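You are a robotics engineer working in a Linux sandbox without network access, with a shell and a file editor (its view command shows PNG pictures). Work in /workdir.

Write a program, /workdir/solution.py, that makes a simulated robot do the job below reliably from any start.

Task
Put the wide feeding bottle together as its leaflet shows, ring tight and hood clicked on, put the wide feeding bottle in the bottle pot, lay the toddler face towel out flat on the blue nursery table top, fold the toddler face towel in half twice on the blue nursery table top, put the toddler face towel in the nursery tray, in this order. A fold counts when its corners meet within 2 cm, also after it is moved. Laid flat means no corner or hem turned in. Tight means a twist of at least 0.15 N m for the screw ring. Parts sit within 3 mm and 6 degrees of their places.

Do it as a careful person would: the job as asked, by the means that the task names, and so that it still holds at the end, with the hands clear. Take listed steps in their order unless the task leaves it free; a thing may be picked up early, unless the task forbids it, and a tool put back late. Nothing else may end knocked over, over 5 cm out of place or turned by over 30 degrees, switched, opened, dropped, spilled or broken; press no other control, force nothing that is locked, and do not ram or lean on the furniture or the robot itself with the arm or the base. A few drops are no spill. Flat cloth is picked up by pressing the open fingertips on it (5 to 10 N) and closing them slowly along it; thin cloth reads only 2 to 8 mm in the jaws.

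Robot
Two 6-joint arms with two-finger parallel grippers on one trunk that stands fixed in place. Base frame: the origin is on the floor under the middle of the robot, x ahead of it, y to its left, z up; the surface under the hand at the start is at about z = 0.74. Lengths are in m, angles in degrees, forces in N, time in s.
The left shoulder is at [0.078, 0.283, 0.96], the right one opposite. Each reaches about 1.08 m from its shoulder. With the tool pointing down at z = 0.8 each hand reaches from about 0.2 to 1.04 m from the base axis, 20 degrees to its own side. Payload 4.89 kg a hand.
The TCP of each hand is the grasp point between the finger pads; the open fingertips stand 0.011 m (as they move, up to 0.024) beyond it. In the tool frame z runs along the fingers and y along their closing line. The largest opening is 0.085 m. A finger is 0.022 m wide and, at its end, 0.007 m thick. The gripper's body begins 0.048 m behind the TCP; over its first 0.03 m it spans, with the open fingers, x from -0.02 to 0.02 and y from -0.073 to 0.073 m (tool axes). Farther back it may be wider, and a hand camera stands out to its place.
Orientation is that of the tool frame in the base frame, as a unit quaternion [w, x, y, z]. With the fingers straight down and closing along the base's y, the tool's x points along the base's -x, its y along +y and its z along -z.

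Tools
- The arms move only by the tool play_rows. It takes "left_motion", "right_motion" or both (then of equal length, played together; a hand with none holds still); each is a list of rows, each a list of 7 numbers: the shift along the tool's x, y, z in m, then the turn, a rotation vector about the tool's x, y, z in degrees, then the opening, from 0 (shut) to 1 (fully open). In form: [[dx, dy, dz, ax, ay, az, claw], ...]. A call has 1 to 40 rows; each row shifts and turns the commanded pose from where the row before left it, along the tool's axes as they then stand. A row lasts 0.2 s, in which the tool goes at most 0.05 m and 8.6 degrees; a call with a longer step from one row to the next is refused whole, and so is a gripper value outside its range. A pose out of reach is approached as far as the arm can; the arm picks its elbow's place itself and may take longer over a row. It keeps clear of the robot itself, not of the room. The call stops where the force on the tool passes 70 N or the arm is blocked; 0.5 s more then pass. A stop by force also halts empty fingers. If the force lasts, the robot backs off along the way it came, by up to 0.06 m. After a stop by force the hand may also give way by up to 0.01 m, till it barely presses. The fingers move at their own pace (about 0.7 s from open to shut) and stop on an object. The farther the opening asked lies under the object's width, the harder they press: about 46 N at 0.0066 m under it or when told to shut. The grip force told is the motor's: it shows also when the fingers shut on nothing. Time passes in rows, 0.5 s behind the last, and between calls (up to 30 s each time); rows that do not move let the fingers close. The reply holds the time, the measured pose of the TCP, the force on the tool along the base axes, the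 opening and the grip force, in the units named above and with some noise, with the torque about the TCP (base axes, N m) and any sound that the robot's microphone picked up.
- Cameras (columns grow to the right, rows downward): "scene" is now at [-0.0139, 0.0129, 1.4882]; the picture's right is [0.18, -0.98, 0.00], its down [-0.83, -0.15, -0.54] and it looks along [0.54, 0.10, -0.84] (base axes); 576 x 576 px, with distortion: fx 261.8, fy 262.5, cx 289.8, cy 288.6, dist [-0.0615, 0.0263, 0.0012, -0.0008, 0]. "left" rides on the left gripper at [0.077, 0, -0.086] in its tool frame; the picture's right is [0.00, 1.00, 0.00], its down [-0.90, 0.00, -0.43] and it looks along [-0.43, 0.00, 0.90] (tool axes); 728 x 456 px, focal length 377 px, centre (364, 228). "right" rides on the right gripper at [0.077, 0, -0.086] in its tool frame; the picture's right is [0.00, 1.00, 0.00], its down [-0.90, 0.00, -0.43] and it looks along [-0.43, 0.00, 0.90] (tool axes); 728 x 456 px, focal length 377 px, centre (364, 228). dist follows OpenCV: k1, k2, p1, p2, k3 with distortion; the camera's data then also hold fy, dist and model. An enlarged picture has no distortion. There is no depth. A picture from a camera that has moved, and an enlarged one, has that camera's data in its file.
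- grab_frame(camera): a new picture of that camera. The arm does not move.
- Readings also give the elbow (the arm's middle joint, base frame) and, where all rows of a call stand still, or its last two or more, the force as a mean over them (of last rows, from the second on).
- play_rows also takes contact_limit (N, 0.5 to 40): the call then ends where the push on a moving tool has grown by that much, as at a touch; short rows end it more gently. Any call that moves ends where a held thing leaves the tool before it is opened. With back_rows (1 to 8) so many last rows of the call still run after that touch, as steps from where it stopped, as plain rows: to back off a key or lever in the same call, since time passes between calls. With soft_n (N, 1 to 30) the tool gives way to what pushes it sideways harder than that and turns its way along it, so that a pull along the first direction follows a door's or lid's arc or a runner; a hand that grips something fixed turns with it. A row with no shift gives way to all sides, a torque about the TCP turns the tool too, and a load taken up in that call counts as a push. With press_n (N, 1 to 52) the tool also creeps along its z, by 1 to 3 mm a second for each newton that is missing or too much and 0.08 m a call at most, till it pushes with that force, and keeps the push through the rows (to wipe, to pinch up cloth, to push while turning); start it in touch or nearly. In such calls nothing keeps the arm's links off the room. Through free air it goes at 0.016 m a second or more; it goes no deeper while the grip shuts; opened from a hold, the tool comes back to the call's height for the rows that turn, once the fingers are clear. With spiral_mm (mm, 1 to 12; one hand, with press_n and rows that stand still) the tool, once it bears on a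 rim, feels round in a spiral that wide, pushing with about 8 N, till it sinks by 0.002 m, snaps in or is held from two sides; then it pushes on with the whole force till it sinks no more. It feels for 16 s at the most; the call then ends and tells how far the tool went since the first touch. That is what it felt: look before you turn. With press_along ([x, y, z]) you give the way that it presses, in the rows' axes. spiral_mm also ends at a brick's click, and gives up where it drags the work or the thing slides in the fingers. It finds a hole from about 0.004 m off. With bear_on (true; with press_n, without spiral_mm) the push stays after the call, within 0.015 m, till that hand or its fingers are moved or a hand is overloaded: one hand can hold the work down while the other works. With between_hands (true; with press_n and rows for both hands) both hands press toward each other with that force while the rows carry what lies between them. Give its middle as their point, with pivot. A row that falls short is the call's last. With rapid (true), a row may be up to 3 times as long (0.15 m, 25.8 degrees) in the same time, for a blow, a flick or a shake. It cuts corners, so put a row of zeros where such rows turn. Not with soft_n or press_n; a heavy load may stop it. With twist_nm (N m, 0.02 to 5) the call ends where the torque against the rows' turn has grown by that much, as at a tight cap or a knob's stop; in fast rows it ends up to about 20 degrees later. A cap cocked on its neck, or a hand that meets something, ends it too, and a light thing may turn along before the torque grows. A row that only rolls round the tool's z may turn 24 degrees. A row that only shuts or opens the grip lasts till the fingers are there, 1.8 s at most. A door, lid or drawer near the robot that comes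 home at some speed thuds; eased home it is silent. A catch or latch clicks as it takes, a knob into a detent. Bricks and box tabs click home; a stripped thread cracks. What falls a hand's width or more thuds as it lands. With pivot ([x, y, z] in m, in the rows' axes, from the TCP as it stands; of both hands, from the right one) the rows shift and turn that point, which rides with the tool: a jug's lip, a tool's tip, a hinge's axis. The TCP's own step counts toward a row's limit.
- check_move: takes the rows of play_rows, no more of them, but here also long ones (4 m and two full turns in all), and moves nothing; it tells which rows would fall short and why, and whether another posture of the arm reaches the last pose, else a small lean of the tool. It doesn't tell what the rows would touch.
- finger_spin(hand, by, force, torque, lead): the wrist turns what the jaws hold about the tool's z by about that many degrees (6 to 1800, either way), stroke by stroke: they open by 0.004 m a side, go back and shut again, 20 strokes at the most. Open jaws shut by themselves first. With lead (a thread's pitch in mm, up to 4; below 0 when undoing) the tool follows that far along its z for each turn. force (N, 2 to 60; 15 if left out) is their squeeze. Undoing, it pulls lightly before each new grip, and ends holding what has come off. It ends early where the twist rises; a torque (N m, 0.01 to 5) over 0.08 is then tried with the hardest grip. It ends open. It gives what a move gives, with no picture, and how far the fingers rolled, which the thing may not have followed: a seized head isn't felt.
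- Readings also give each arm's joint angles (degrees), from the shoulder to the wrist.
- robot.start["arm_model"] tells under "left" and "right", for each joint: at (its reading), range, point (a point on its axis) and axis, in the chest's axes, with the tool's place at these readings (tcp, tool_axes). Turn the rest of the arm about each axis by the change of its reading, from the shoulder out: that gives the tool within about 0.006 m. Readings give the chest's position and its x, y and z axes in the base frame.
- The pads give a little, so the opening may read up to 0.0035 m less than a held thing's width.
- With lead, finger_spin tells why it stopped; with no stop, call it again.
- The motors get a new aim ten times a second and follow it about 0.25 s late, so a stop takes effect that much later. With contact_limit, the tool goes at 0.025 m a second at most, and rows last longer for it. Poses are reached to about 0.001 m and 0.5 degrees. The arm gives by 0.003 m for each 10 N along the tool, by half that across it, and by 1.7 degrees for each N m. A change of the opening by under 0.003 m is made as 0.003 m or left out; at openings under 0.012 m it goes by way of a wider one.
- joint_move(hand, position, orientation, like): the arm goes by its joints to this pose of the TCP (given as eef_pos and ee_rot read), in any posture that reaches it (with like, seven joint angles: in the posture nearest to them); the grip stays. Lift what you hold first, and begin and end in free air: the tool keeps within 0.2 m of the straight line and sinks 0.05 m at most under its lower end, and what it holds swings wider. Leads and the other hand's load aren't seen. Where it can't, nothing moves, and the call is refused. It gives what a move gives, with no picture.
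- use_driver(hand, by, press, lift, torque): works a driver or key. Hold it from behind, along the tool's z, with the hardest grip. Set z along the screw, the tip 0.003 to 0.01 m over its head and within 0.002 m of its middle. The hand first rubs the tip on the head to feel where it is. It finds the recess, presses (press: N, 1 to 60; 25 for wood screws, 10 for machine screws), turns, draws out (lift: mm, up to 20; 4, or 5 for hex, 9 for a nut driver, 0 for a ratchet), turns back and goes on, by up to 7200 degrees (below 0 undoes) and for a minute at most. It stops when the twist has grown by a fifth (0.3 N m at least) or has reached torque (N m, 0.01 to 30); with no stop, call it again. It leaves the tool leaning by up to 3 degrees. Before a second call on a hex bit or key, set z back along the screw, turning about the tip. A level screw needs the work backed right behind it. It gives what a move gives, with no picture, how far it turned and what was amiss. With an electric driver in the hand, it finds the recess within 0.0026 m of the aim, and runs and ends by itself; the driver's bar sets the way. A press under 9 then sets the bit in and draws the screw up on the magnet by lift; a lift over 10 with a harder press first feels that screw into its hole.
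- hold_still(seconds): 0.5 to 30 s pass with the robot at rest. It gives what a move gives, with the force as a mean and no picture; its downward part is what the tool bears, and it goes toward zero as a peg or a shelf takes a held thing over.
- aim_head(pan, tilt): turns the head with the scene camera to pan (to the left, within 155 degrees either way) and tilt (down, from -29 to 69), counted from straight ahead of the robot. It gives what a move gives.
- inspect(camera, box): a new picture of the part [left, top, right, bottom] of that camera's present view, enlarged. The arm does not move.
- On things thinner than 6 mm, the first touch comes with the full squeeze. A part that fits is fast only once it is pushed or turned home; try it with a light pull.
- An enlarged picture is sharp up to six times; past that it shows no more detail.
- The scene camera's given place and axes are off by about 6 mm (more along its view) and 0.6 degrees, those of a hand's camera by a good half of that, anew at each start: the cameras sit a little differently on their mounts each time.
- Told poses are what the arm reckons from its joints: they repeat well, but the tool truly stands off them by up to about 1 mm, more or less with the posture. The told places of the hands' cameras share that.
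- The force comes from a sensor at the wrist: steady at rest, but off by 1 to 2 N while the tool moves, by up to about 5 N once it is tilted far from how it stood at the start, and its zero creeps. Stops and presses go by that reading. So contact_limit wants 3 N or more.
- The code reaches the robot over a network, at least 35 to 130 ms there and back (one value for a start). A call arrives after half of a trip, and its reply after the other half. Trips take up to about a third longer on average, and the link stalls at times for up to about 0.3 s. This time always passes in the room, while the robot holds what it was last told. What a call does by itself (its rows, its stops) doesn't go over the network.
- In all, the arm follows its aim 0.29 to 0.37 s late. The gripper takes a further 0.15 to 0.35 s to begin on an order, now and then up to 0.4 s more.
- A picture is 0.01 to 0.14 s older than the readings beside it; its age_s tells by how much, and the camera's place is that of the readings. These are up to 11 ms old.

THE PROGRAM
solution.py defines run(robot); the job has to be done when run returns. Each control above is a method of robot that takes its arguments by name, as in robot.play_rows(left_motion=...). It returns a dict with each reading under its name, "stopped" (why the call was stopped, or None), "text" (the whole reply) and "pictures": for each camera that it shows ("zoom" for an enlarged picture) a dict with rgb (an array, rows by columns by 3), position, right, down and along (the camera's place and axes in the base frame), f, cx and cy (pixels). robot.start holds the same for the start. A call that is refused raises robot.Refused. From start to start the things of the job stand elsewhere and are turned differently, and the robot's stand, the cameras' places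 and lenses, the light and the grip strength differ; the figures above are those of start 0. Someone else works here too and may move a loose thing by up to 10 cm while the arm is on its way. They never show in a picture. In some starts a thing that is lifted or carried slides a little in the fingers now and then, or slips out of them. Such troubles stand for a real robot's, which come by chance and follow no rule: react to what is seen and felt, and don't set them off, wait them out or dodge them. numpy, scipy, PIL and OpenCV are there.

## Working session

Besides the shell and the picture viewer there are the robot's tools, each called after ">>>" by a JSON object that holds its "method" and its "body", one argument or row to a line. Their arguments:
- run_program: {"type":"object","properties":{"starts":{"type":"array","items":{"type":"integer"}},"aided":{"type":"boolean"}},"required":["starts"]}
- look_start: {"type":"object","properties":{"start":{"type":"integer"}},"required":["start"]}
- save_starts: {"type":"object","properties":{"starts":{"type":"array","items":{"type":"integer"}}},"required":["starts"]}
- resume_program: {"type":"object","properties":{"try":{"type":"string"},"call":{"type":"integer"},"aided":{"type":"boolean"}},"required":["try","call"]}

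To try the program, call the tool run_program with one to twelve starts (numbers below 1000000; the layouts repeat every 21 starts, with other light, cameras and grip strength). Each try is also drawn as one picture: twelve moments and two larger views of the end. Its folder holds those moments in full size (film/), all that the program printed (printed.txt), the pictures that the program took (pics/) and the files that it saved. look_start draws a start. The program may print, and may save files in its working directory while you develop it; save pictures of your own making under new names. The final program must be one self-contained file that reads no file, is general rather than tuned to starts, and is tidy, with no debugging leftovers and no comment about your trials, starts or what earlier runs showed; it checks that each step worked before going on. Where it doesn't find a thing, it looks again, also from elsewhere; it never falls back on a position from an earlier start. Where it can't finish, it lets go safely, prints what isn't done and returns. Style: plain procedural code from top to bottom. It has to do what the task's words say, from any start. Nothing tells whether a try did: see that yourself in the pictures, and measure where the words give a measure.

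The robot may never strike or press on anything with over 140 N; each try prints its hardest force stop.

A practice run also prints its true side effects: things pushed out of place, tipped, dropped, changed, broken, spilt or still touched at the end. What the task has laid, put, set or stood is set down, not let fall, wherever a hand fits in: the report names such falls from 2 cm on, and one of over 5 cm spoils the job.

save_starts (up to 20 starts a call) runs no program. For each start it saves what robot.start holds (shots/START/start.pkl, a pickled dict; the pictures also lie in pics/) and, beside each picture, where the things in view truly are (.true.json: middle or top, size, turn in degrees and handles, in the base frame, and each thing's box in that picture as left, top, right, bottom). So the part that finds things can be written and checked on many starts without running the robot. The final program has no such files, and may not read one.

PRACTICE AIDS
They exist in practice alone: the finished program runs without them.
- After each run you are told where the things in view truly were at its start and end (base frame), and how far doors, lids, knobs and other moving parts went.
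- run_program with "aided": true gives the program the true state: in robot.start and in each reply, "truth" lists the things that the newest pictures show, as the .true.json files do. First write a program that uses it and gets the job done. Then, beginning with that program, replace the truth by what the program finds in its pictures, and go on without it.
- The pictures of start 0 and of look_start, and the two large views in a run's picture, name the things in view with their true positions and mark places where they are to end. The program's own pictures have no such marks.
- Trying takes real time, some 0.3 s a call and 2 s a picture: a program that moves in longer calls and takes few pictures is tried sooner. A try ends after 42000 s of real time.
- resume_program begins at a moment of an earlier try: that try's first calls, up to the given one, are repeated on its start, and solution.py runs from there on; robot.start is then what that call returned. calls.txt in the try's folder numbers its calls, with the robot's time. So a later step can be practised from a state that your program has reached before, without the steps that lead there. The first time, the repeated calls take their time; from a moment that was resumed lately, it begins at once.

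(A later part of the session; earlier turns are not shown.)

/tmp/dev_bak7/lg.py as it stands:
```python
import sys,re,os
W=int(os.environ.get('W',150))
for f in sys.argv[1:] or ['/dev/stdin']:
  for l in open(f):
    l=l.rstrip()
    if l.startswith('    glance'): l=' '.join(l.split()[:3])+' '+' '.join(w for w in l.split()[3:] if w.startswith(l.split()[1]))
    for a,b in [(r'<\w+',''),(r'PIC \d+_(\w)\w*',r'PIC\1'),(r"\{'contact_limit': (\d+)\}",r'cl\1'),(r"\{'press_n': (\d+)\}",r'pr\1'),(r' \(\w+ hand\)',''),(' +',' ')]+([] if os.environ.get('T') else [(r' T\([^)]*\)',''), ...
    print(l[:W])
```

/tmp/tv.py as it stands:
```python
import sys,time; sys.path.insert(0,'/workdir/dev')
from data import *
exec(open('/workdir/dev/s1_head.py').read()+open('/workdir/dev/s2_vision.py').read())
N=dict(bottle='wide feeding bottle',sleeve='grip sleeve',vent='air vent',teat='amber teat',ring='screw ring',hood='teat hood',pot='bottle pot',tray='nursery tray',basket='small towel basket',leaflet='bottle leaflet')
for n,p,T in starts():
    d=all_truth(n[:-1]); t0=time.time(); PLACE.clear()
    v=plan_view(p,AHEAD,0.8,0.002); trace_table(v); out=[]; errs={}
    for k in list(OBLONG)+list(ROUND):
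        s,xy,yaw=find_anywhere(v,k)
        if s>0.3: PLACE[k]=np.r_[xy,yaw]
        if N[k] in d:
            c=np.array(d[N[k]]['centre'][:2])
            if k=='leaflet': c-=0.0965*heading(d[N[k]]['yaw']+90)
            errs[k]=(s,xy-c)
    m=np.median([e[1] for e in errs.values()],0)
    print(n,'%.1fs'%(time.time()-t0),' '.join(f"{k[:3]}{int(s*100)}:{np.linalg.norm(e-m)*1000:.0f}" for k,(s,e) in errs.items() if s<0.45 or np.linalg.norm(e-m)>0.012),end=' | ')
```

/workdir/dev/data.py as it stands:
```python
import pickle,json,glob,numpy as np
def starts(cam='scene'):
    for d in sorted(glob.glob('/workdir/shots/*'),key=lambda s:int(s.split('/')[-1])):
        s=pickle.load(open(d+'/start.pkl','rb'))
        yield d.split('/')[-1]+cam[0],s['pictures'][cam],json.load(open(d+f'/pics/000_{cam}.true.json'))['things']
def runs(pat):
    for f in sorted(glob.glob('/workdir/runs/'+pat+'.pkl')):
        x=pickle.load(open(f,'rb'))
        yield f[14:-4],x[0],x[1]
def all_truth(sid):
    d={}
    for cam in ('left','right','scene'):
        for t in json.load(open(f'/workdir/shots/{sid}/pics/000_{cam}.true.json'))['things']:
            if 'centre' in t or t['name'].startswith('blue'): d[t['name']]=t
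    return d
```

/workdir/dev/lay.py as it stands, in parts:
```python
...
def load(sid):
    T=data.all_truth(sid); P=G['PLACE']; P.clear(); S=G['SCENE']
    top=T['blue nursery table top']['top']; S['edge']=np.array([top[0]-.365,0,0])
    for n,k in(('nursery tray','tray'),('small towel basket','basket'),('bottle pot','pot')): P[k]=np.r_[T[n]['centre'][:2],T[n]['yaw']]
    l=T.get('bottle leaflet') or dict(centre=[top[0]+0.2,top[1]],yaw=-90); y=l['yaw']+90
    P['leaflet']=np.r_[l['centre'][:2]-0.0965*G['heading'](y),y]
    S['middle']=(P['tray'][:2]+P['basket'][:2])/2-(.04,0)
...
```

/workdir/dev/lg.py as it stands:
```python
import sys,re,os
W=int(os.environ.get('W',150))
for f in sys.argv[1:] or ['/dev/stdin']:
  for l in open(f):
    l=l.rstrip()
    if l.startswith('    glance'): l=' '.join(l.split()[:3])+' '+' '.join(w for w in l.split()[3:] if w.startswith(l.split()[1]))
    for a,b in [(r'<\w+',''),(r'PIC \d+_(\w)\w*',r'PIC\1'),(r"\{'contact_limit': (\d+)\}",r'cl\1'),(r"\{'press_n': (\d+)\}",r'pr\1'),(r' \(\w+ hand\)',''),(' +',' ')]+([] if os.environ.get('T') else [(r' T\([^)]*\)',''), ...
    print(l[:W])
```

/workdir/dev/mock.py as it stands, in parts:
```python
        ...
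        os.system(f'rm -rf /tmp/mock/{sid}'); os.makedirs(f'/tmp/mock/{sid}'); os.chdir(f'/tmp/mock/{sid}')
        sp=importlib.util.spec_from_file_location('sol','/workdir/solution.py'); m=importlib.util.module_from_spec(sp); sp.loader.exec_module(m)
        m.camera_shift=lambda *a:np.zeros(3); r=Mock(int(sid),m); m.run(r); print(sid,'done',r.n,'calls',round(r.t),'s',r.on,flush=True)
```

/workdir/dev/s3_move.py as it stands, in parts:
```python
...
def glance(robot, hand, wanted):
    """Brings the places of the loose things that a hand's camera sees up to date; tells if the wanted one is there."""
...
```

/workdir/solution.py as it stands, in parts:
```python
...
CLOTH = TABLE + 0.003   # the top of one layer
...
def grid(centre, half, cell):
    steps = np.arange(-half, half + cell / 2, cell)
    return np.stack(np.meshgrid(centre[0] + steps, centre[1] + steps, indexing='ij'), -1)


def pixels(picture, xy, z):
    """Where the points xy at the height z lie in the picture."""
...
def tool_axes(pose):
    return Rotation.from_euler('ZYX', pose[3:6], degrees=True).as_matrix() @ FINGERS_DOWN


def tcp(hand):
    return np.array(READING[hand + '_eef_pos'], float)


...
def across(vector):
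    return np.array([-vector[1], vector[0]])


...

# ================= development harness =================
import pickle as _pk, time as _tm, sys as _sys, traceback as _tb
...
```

View /tmp/a.png

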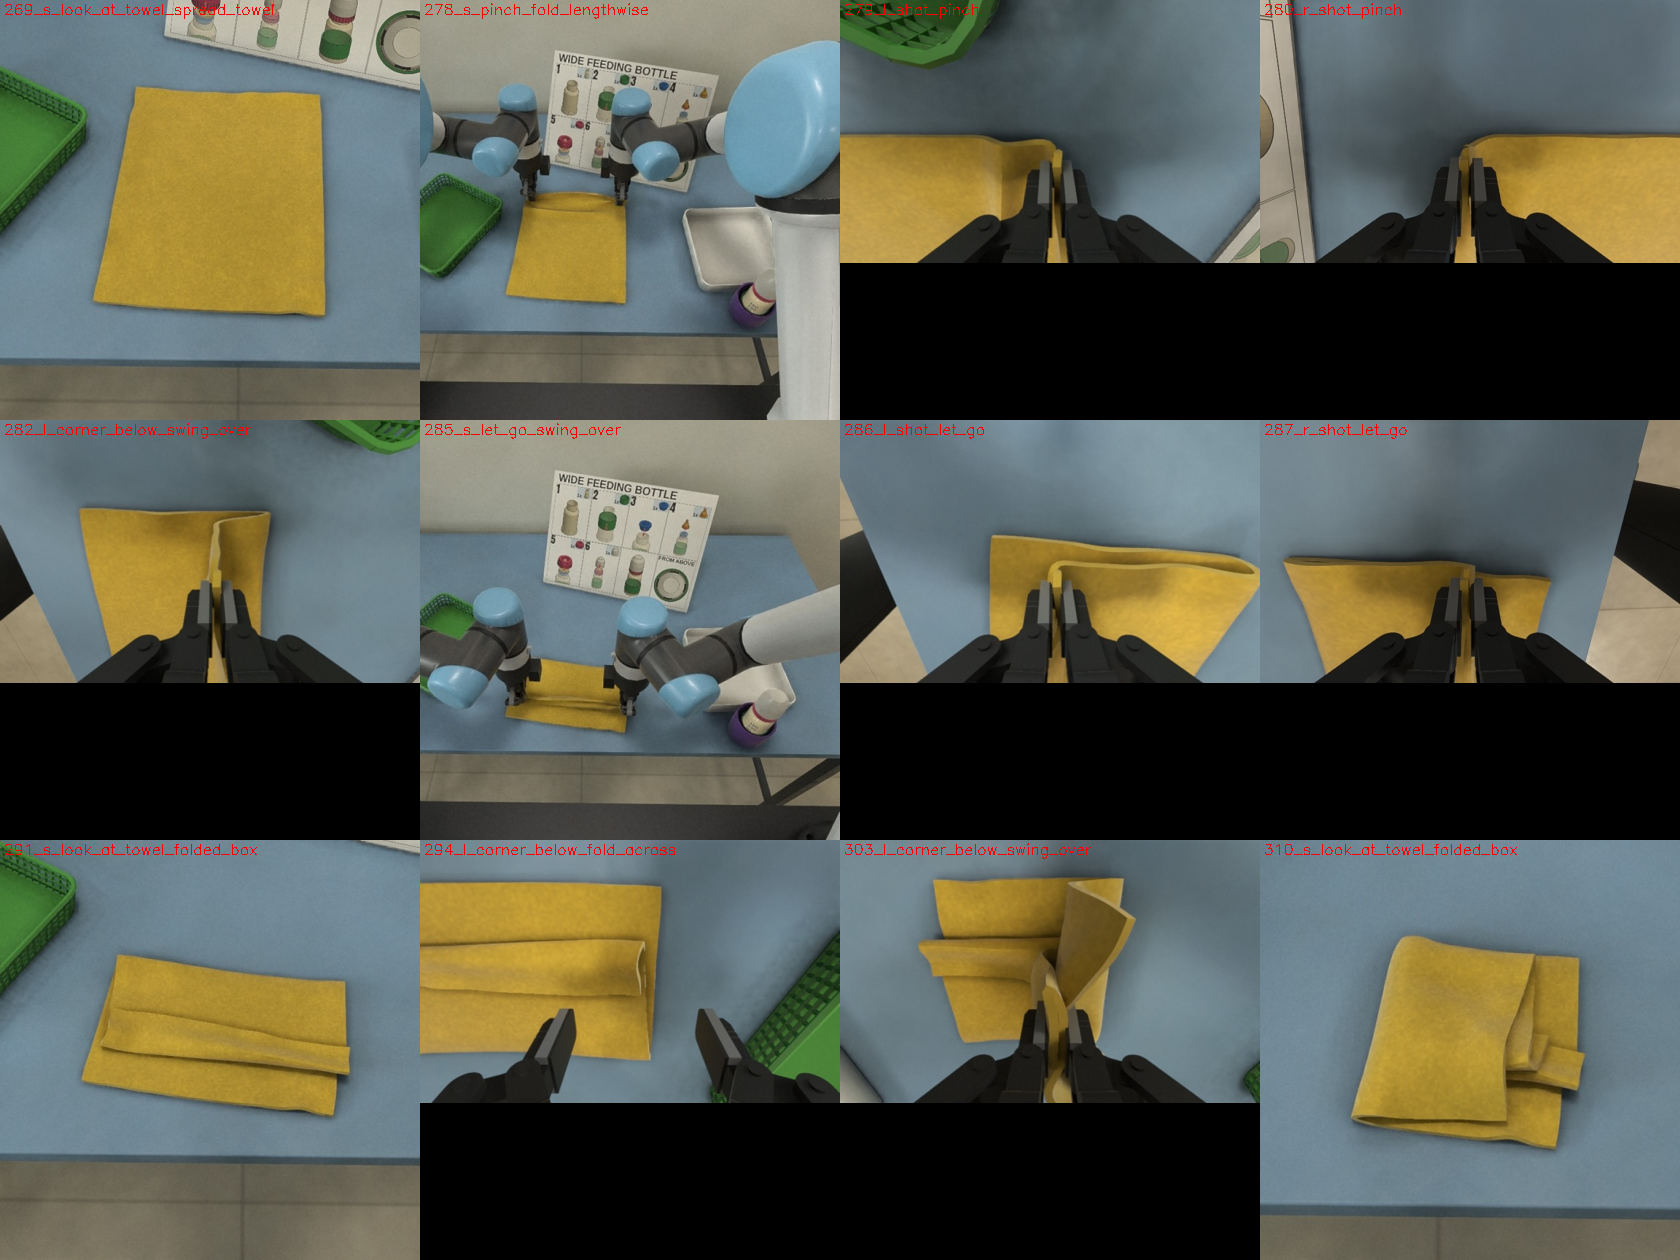

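```bash
cd /workdir
cat dev/tsheet.sh; cat dev/tv.py | head -50; dev/tsheet.sh /tmp/a.png 8 240 runs/024_start21 runs/024_start29 runs/024_start32
```

```text
#!/bin/bash
# tsheet.sh out cols size rundirs... : towel states (repeats left out), one block of rows per run
out=$1; cols=$2; size=$3; shift 3; cd /workdir
python3 - "$out" "$cols" "$size" "$@" <<'P'
import sys,glob,pickle,numpy as np,cv2
sys.path.insert(0,'dev'); import tv
out,cols,size=sys.argv[1],int(sys.argv[2]),int(sys.argv[3]); ims=[]
for d in sys.argv[4:]:
    old=None; k=0
    for f in sorted(glob.glob(d+'/*_s_look_at_towel_*.pkl'),key=lambda f:int(f.split('/')[-1].split('_')[0]))[1::2]:
        t=[t for t in pickle.load(open(f,'rb'))[1] or [] if 'own_corners' in t]
        c=np.array(t[0]['own_corners']) if t else None
        if c is not None and (old is None or np.abs(c-old).max()>0.012):
            if old is not None: ims.append(tv.tile(f,size,0.25))
            old=c
        elif c is None:
            k+=1
            if k>2: ims.append(tv.tile(f,size,0.25))
ims+=[np.zeros((size,size,3),np.uint8)]*(-len(ims)%cols)
cv2.imwrite(out,np.vstack([np.hstack(ims[i:i+cols]) for i in range(0,len(ims),cols)]))
P
"""plan views of towel pictures with true corners: tv.py out cols size pkl..."""
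import sys,pickle,numpy as np,cv2,os
exec(open('/workdir/dev/s1_head.py').read()); exec(open('/workdir/dev/s2_vision.py').read())
def tile(f,size,half=0.26):
    x=pickle.load(open(f,'rb')); p,tr=x[0],x[1] or []
    t=[t for t in tr if 'own_corners' in t]
    c=p['position']+p['along']*(TABLE-p['position'][2])/p['along'][2]
    ctr=np.mean(t[0]['corners'],0)[:2] if t else c[:2]
    at=pixels(p,grid(ctr,half,2*half/(size-1)),0.743).astype(np.float32)
    im=cv2.remap(p['rgb'],at[...,0],at[...,1],cv2.INTER_LINEAR)[::-1,::-1,::-1].astype(np.float32)
    im=np.clip(im*min(3,200/np.percentile(im.max(2),85)),0,255).astype(np.uint8).copy()
    if t:
        for k,q in enumerate(t[0]['own_corners']):
            ij=(half-(np.array(q[:2])-ctr))/(2*half)*(size-1)
            cv2.circle(im,(int(ij[1]),int(ij[0])),3,(0,0,255),1); cv2.putText(im,str(k),(int(ij[1])+4,int(ij[0])),0,0.4,(0,0,255),1)
    cv2.putText(im,f.split('/')[-2][4:].replace('start','')+' '+os.path.basename(f)[:-4][:22]+(f" {t[0]['lies_open']}" if t else ''),(2,12),0,0.4,(255,0,0),1)
    return im
if __name__=='__main__':
    out,cols,size=sys.argv[1],int(sys.argv[2]),int(sys.argv[3]); ims=[tile(f,size) if os.path.exists(f) else np.zeros((size,size,3),np.uint8) for f in sys.argv[4:]]
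    ims+=[np.zeros_like(ims[0])]*(-len(ims)%cols)
    cv2.imwrite(out,np.vstack([np.hstack(ims[i:i+cols]) for i in range(0,len(ims),cols)]))
```

View /tmp/a.png

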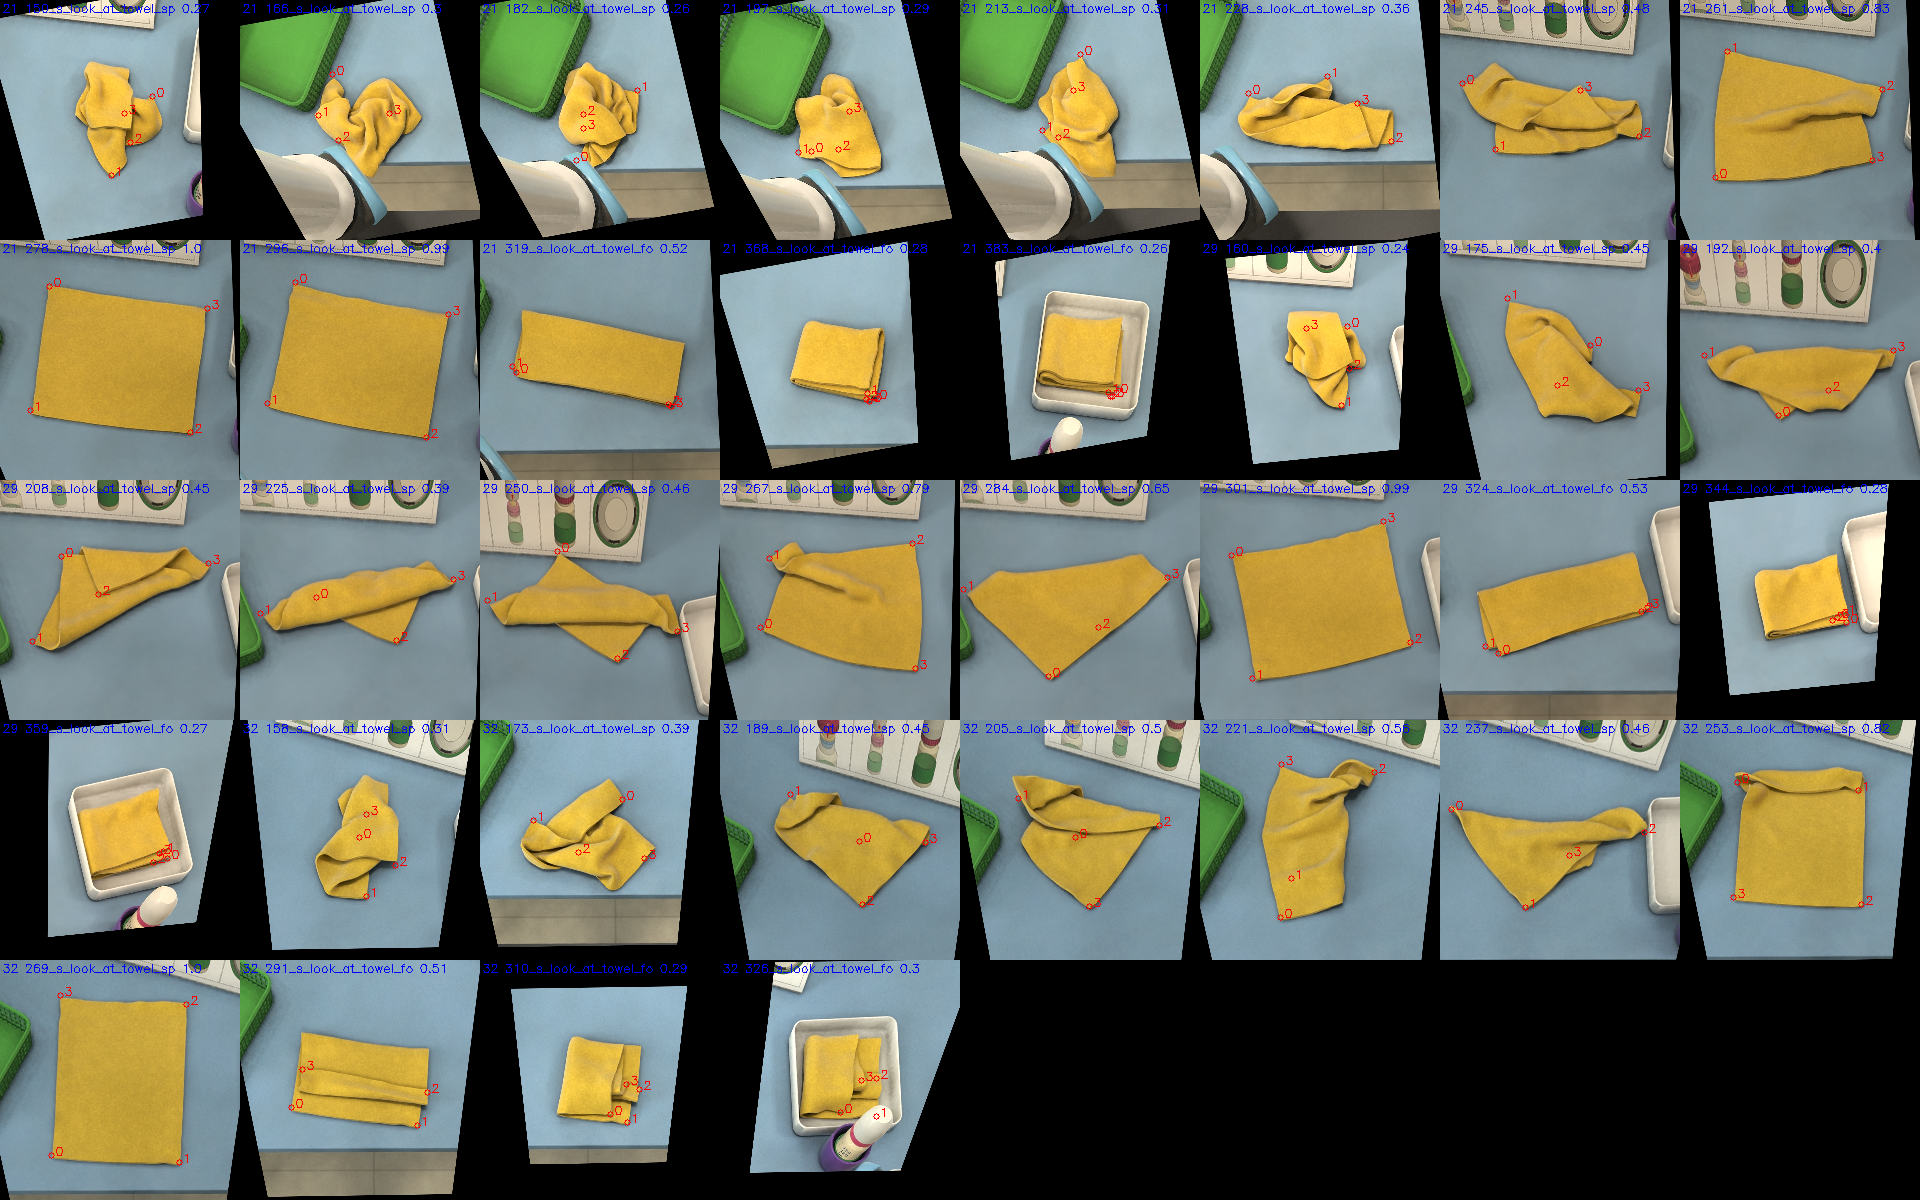

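```bash
cd /workdir; W=230 python3 dev/lg.py runs/024_start21/log.txt | sed -n '/BOTTLE DONE/,/box_of 145.1/p' | grep -E "look_at_towel area|best_corners|hang_up|towel_place|lift_and_lay|pinch:1120" | cut -c1-230; grep -m2 -A1 "lift_and_lay:1200" runs/024_start21/log.txt | tail -2 | cut -c1-400
```

```text
 look_at_towel area 0.0226 (440,479|113|-2.9) (463,455|146|-3.5) (580,409|88|-0.5) (616,433|81|-0.0) (620,493|155|-2.8) (632,526|135|-4.7) (632,569|97|-4.6) (491,572|133|-2.1) (458,570|108|-2.0)
 look_at_towel area 0.0207 (444,435|147|-3.4) (554,391|87|-0.7) (589,415|81|-0.1) (593,472|156|-3.0) (605,505|132|-4.7) (605,545|94|-4.3) (468,548|135|-2.1) (437,546|107|-2.0) (421,458|114|-3.2)
#143 296s pinch:1120 L(529.1,471.3,797.2) o9.9 F0
#144 301s hang_up:1170 L(521.3,141,1168.9) o8.7 F0.3
 hang_up ['left'] 0.000
 towel_place 0.350x0.150 at (496,158) yaw -60 room 60 run 100
#145 310s lift_and_lay:1200 L(548.4,69,805) o8.4 F1.1
#146 311s lift_and_lay:1200 L(572.1,31,782) o8.7 F27.2
 look_at_towel area 0.0243 (424,51|90|0.9) (455,22|124|-2.1) (588,-33|110|-0.6) (647,18|92|-0.6) (661,97|92|-0.2) (554,127|120|-3.2)
 best_corners l(424,51)
#159 336s pinch:1120 L(468,34.4,781.3) o3.0 F0.2
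#160 343s hang_up:1170 L(519,141.1,1169.6) o3.0 F-0.5
 hang_up ['left'] 0.000
 towel_place 0.400x0.150 at (496,158) yaw -60 room 42 run 100
#161 347s lift_and_lay:1200 L(347.5,410.1,1169.4) o3.0 F0.2
#162 349s lift_and_lay:1200 L(380,354.7,1116.4) o3.0 F0.5
 look_at_towel area 0.0253 (243,328|79|-0.5) (368,226|106|-0.8) (448,408|76|0.4) (371,447|121|-0.6)
 best_corners l(368,226)
#175 372s pinch:1120 L(361.8,275.8,784.1) o10.6 F0.4
#176 378s hang_up:1170 L(518.7,141.2,1168.2) o9.9 F0.4
 hang_up ['left'] 0.000
 towel_place 0.400x0.150 at (496,158) yaw -60 room 42 run 100
#177 383s lift_and_lay:1200 L(349.6,410.5,1167.9) o9.9 F0
#178 384s lift_and_lay:1200 L(382,354.5,1115) o9.9 F0.4
 look_at_towel area 0.0230 (352,280|115|-1.3) (431,274|97|-0.2) (494,379|104|0.3) (474,419|129|-1.3) (328,412|126|-2.8) (306,390|141|-2.6) (280,368|104|-2.1)
 best_corners l(431,274)
#190 404s pinch:1120 L(420.3,320.4,789.5) o7.6 F0.9
#191 410s hang_up:1170 L(518.6,141.6,1169.4) o7.6 F0
 hang_up ['left'] 0.000
 towel_place 0.400x0.150 at (496,158) yaw -60 room 42 run 100
#192 414s lift_and_lay:1200 L(349.7,409.8,1169.6) o7.6 F0.4
#193 416s lift_and_lay:1200 L(381.8,354.8,1116.4) o7.6 F0.2
 look_at_towel area 0.0257 (309,270|113|-4.1) (506,374|105|-1.3) (454,443|100|-1.8) (335,435|97|0.0) (293,350|130|-2.1)
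 best_corners l(506,374)
#206 439s pinch:1120 L(464.8,372.1,779.1) o7.2 F0.3
#207 443s hang_up:1170 L(519.9,142.1,1168.8) o6.8 F0.5
 hang_up ['left'] 0.000
 towel_place 0.400x0.150 at (496,158) yaw -60 room 42 run 100
#208 448s lift_and_lay:1200 L(348.4,411.9,1170.4) o6.8 F0.5
#209 449s lift_and_lay:1200 L(380.8,356.7,1116.1) o6.8 F0.1
 look_at_towel area 0.0266 (241,276|96|0.0) (367,268|125|-2.6) (487,344|99|0.6) (397,432|105|-0.7) (329,421|106|-0.5)
 best_corners r(487,344)
#221 471s pinch:1120 R(455.2,374.5,778.9) o4.6 F0.2
#222 477s hang_up:1170 R(519.4,141.2,1170.7) o4.6 F-0.1
 hang_up ['right'] 0.000
 towel_place 0.400x0.150 at (392,150) yaw 90 room 30 run 47
#223 486s lift_and_lay:1200 R(391.3,298.4,785.5) o4.6 F1.1
#224 487s lift_and_lay:1200 R(391.8,323.8,775.7) o4.6 F8.1
 look_at_towel area 0.0313 (316,60|98|0.7) (381,60|98|-2.5) (400,135|148|-3.4) (449,196|79|-0.1) (409,356|113|0.9) (366,381|121|-0.5)
#146 311s lift_and_lay:1200<pull_from_heap<spread_towel L(572.1,31,782) o8.7 F(-3.7,6.1,27.2)  
#147 316s let_go:1125<let_go<lift_and_lay L(571.4,30.1,924) o49.8 F(-0.3,0,0.2)  
```

```bash
cd /workdir; dev/tsheet.sh /tmp/a.png 8 240 runs/024_start24;  W=200 python3 dev/lg.py runs/024_start24/log.txt | sed -n '/BOTTLE DONE/,$p' | grep -E "hang_up \[|towel_place|lift_and_lay.*(row|short)|=>" | sed 's/hang_up//; s/towel_place//; s/.left., .right./LR/' | paste -sd' ' | fold -w 4000 | cut -c1-3500
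```

```text
  ['left'] 0.000   0.350x0.150 at (490,49) yaw -40 room 26 run 36   ['right'] 0.000   0.400x0.150 at (490,17) yaw 50 room 23 run 37   ['left'] 0.000   0.350x0.150 at (490,49) yaw -40 room 26 run 36   [LR] 0.269   0.320x0.229 at (490,49) yaw 0 room 49 run 50   [LR] 0.223   0.332x0.265 at (490,49) yaw 0 room 43 run 44   [LR] 0.224   0.332x0.265 at (490,49) yaw 0 room 43 run 44   [LR] 0.257   0.320x0.219 at (490,49) yaw 0 room 49 run 50   ['left'] 0.000   0.400x0.150 at (482,89) yaw -50 room 12 run 24   [LR] 0.297   0.265x0.332 at (506,49) yaw 0 room 26 run 93   [LR] 0.358   0.320x0.304 at (498,49) yaw 0 room 39 run 58   [LR] 0.397   0.230x0.338 at (514,49) yaw 0 room 23 run 100   [LR] 0.173   0.320x0.147 at (490,49) yaw 0 room 49 run 50   [LR] 0.283   0.265x0.332 at (506,49) yaw 0 room 26 run 93   [LR] 0.274   0.320x0.233 at (490,49) yaw 0 room 49 run 50   [LR] 0.414   0.230x0.352 at (514,49) yaw 0 room 16 run 100   [LR] 0.281   0.265x0.332 at (506,49) yaw 0 room 26 run 93  fold_lengthwise => 0  fold_across => True  put_in_tray => False   ['right'] 0.000   0.350x0.150 at (490,17) yaw 40 room 27 run 36   ['left'] 0.000   0.400x0.150 at (482,89) yaw -50 room 12 run 24   ['left'] 0.000   0.400x0.150 at (482,89) yaw -50 room 12 run 24   [LR] 0.393   0.230x0.334 at (514,49) yaw 0 room 25 run 100   [LR] 0.386   0.230x0.328 at (514,49) yaw 0 room 28 run 100   [LR] 0.269   0.320x0.228 at (490,49) yaw 0 room 49 run 50   [LR] 0.365   0.320x0.310 at (498,49) yaw 0 room 37 run 58   [LR] 0.191   0.320x0.162 at (490,49) yaw 0 room 49 run 50   [LR] 0.215   0.332x0.265 at (490,49) yaw 0 room 43 run 44   [LR] 0.237   0.332x0.265 at (490,49) yaw 0 room 43 run 44  fold_lengthwise => 1  fold_across => True  put_in_tray => False   ['right'] 0.000   0.400x0.150 at (490,17) yaw 50 room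 23 run 37   ['left'] 0.000   0.400x0.150 at (482,89) yaw -50 room 12 run 24   [LR] 0.333   0.320x0.283 at (490,49) yaw 0 room 49 run 50   [LR] 0.276   0.320x0.235 at (490,49) yaw 0 room 49 run 50   [LR] 0.318   0.265x0.332 at (506,49) yaw 0 room 26 run 93   [LR] 0.371   0.230x0.315 at (514,49) yaw 0 room 34 run 100   [LR] 0.219   0.332x0.265 at (490,49) yaw 0 room 43 run 44   [LR] 0.299   0.265x0.332 at (506,49) yaw 0 room 26 run 93   [LR] 0.369   0.320x0.314 at (498,49) yaw 0 room 35 run 58   [LR] 0.253   0.332x0.265 at (490,49) yaw 0 room 43 run 44   [LR] 0.322   0.265x0.332 at (506,49) yaw 0 room 26 run 93   ['left'] 0.000   0.400x0.150 at (482,89) yaw -50 room 12 run 24   ['left'] 0.000   0.400x0.150 at (482,89) yaw -50 room 12 run 24   ['left'] 0.000   0.350x0.150 at (490,49) yaw -40 room 26 run 36
```

View /tmp/a.png

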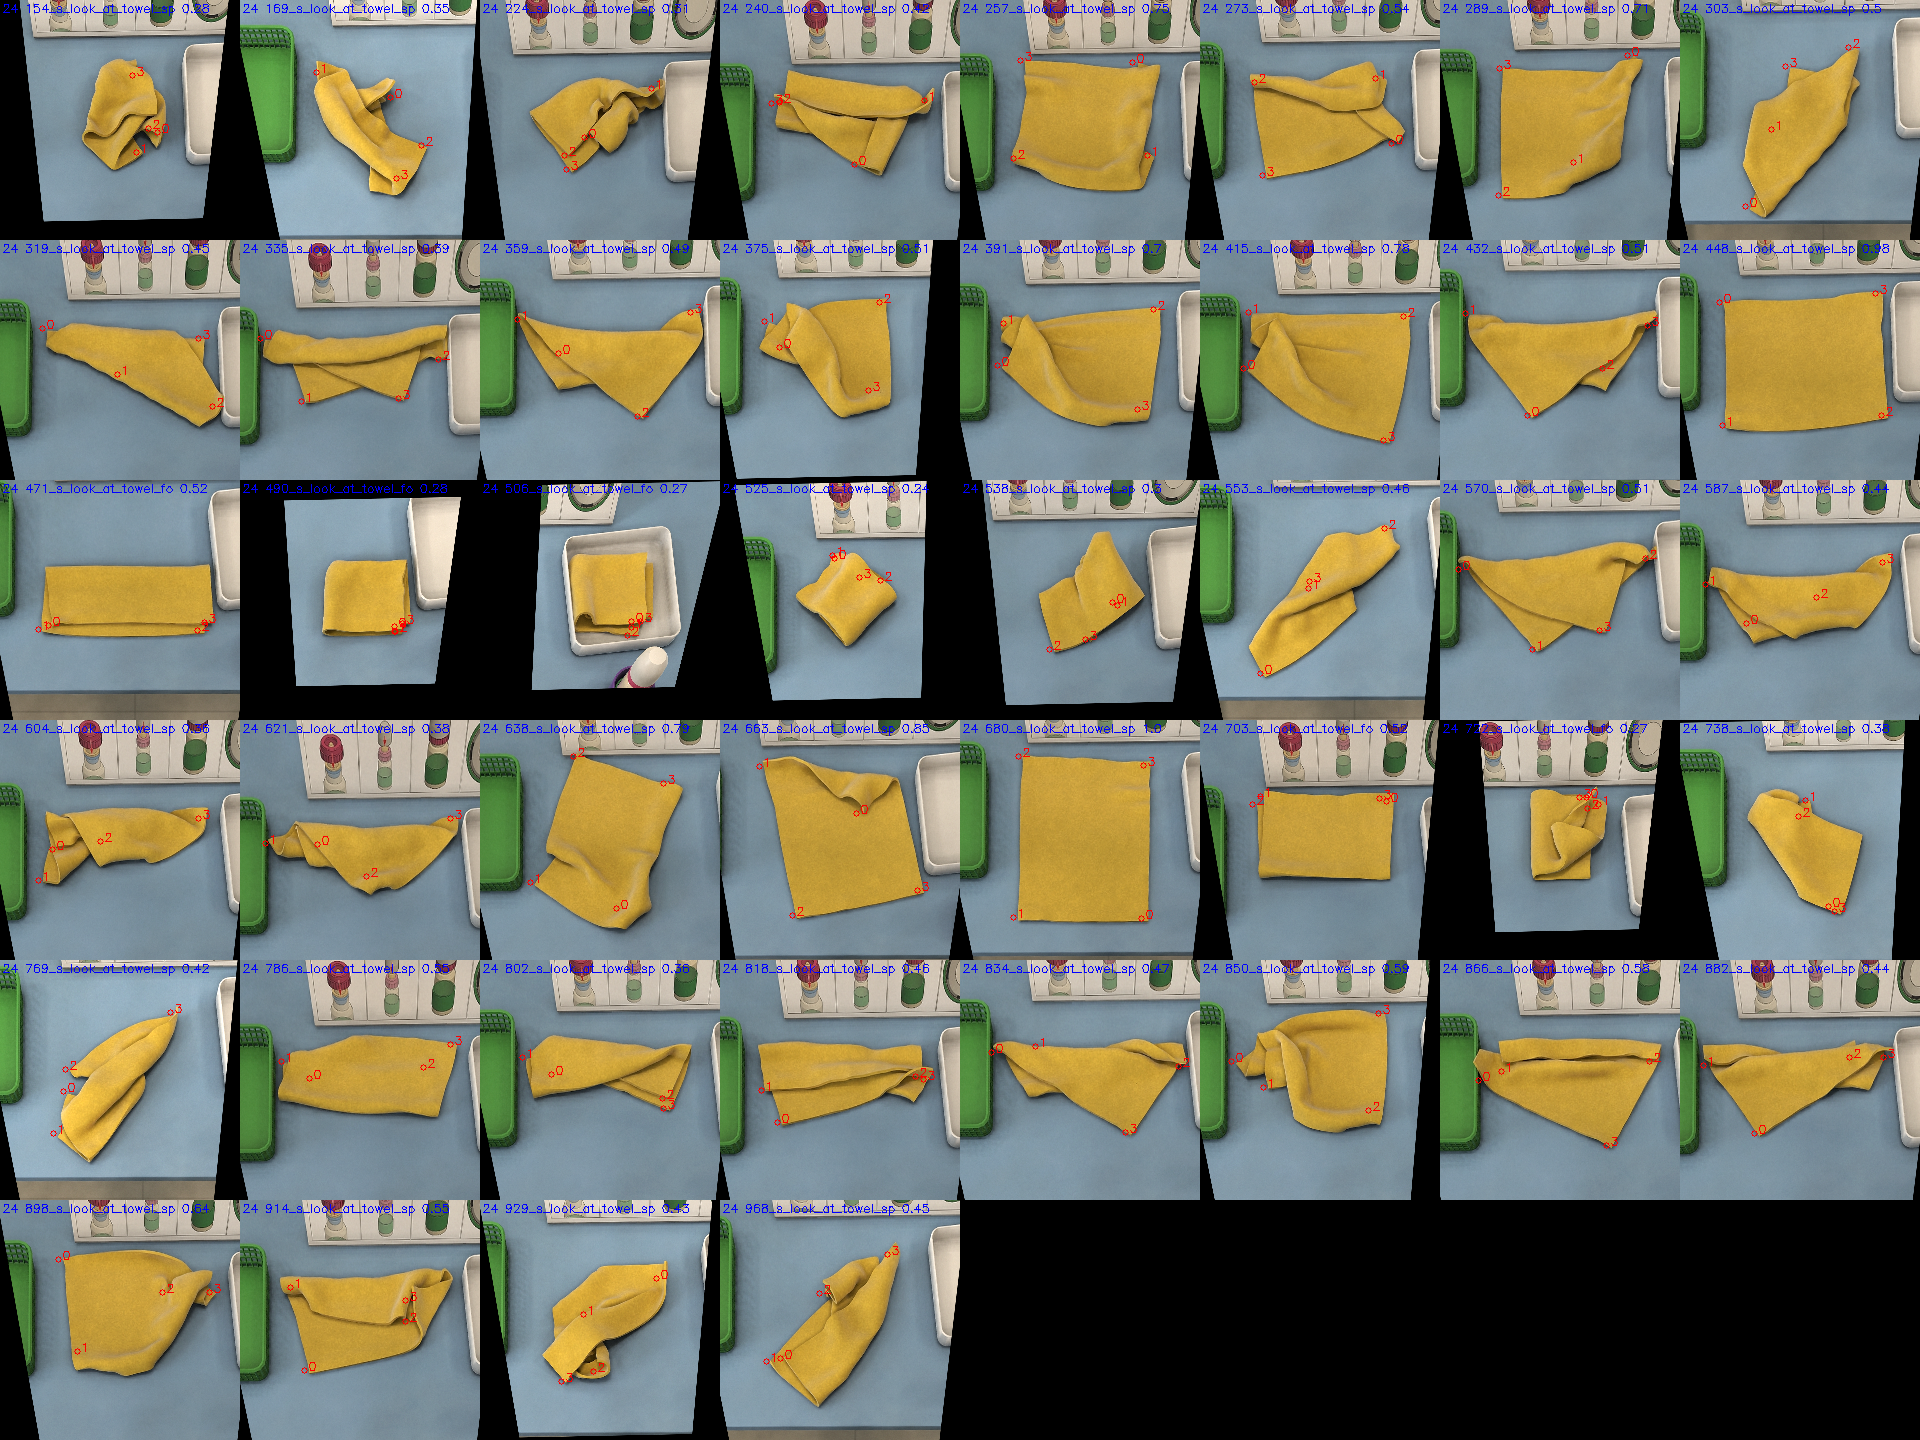

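```bash
cd /workdir
ls runs/02[1-4]*/*_shot_let_go.pkl; cat > dev/cr.py <<'E'
import sys,pickle,glob,numpy as np,cv2
exec(open('/workdir/solution.py').read().split('# ================= dev')[0])
ims=[]
for f in sys.argv[1:]:
    p,tr,st=pickle.load(open(f,'rb')); hand='left' if '_l_' in f else 'right'
    pic=dict(p,position=p['position']+tool_axes(st['AIM'][hand])@st['shift'][hand]); t=np.array(st['R'][hand+'_eef_pos'])
    half=.16; at=pixels(pic,grid(t[:2],half,.001),CLOTH).astype(np.float32)
    im=cv2.remap(p['rgb'],at[...,0],at[...,1],cv2.INTER_LINEAR)[::-1,::-1,::-1].copy()
    d=f.rsplit('/',1)[0]; n=int(f.split('/')[-1].split('_')[0])
    nxt=[g for g in sorted(glob.glob(d+'/*_s_*.pkl'),key=lambda g:int(g.split('/')[-1].split('_')[0])) if int(g.split('/')[-1].split('_')[0])>n][0]
    c=[q for q in pickle.load(open(nxt,'rb'))[1] if 'own_corners' in q][0]['own_corners']
    for k,q in enumerate(c):
        ij=(half-(np.array(q[:2])-t[:2]))*1000; cv2.circle(im,(int(ij[1]),int(ij[0])),3,(0,0,255),1)
    cv2.putText(im,d[5:].replace('start','')+f' {n}',(2,12),0,.45,(255,0,0),1); ims.append(im)
cols=6; ims+=[np.zeros_like(ims[0])]*(-len(ims)%cols)
cv2.imwrite('/tmp/a.png',np.vstack([np.hstack(ims[i:i+cols]) for i in range(0,len(ims),cols)]))
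E
python3 dev/cr.py runs/024*/*_shot_let_go.pkl runs/023*/*_shot_let_go.pkl
```

```text
runs/022_start4/018_l_shot_let_go.pkl
runs/022_start4/019_r_shot_let_go.pkl
runs/022_start4/036_l_shot_let_go.pkl
runs/022_start4/053_r_shot_let_go.pkl
runs/023_start4/018_l_shot_let_go.pkl
runs/023_start4/019_r_shot_let_go.pkl
runs/023_start4/036_l_shot_let_go.pkl
runs/024_start21/314_l_shot_let_go.pkl
runs/024_start21/315_r_shot_let_go.pkl
runs/024_start21/364_l_shot_let_go.pkl
runs/024_start24/466_l_shot_let_go.pkl
runs/024_start24/467_r_shot_let_go.pkl
runs/024_start24/486_l_shot_let_go.pkl
runs/024_start24/698_l_shot_let_go.pkl
runs/024_start24/699_r_shot_let_go.pkl
runs/024_start24/718_l_shot_let_go.pkl
runs/024_start29/319_l_shot_let_go.pkl
runs/024_start29/320_r_shot_let_go.pkl
runs/024_start29/340_l_shot_let_go.pkl
runs/024_start32/286_l_shot_let_go.pkl
runs/024_start32/287_r_shot_let_go.pkl
runs/024_start32/306_l_shot_let_go.pkl
```

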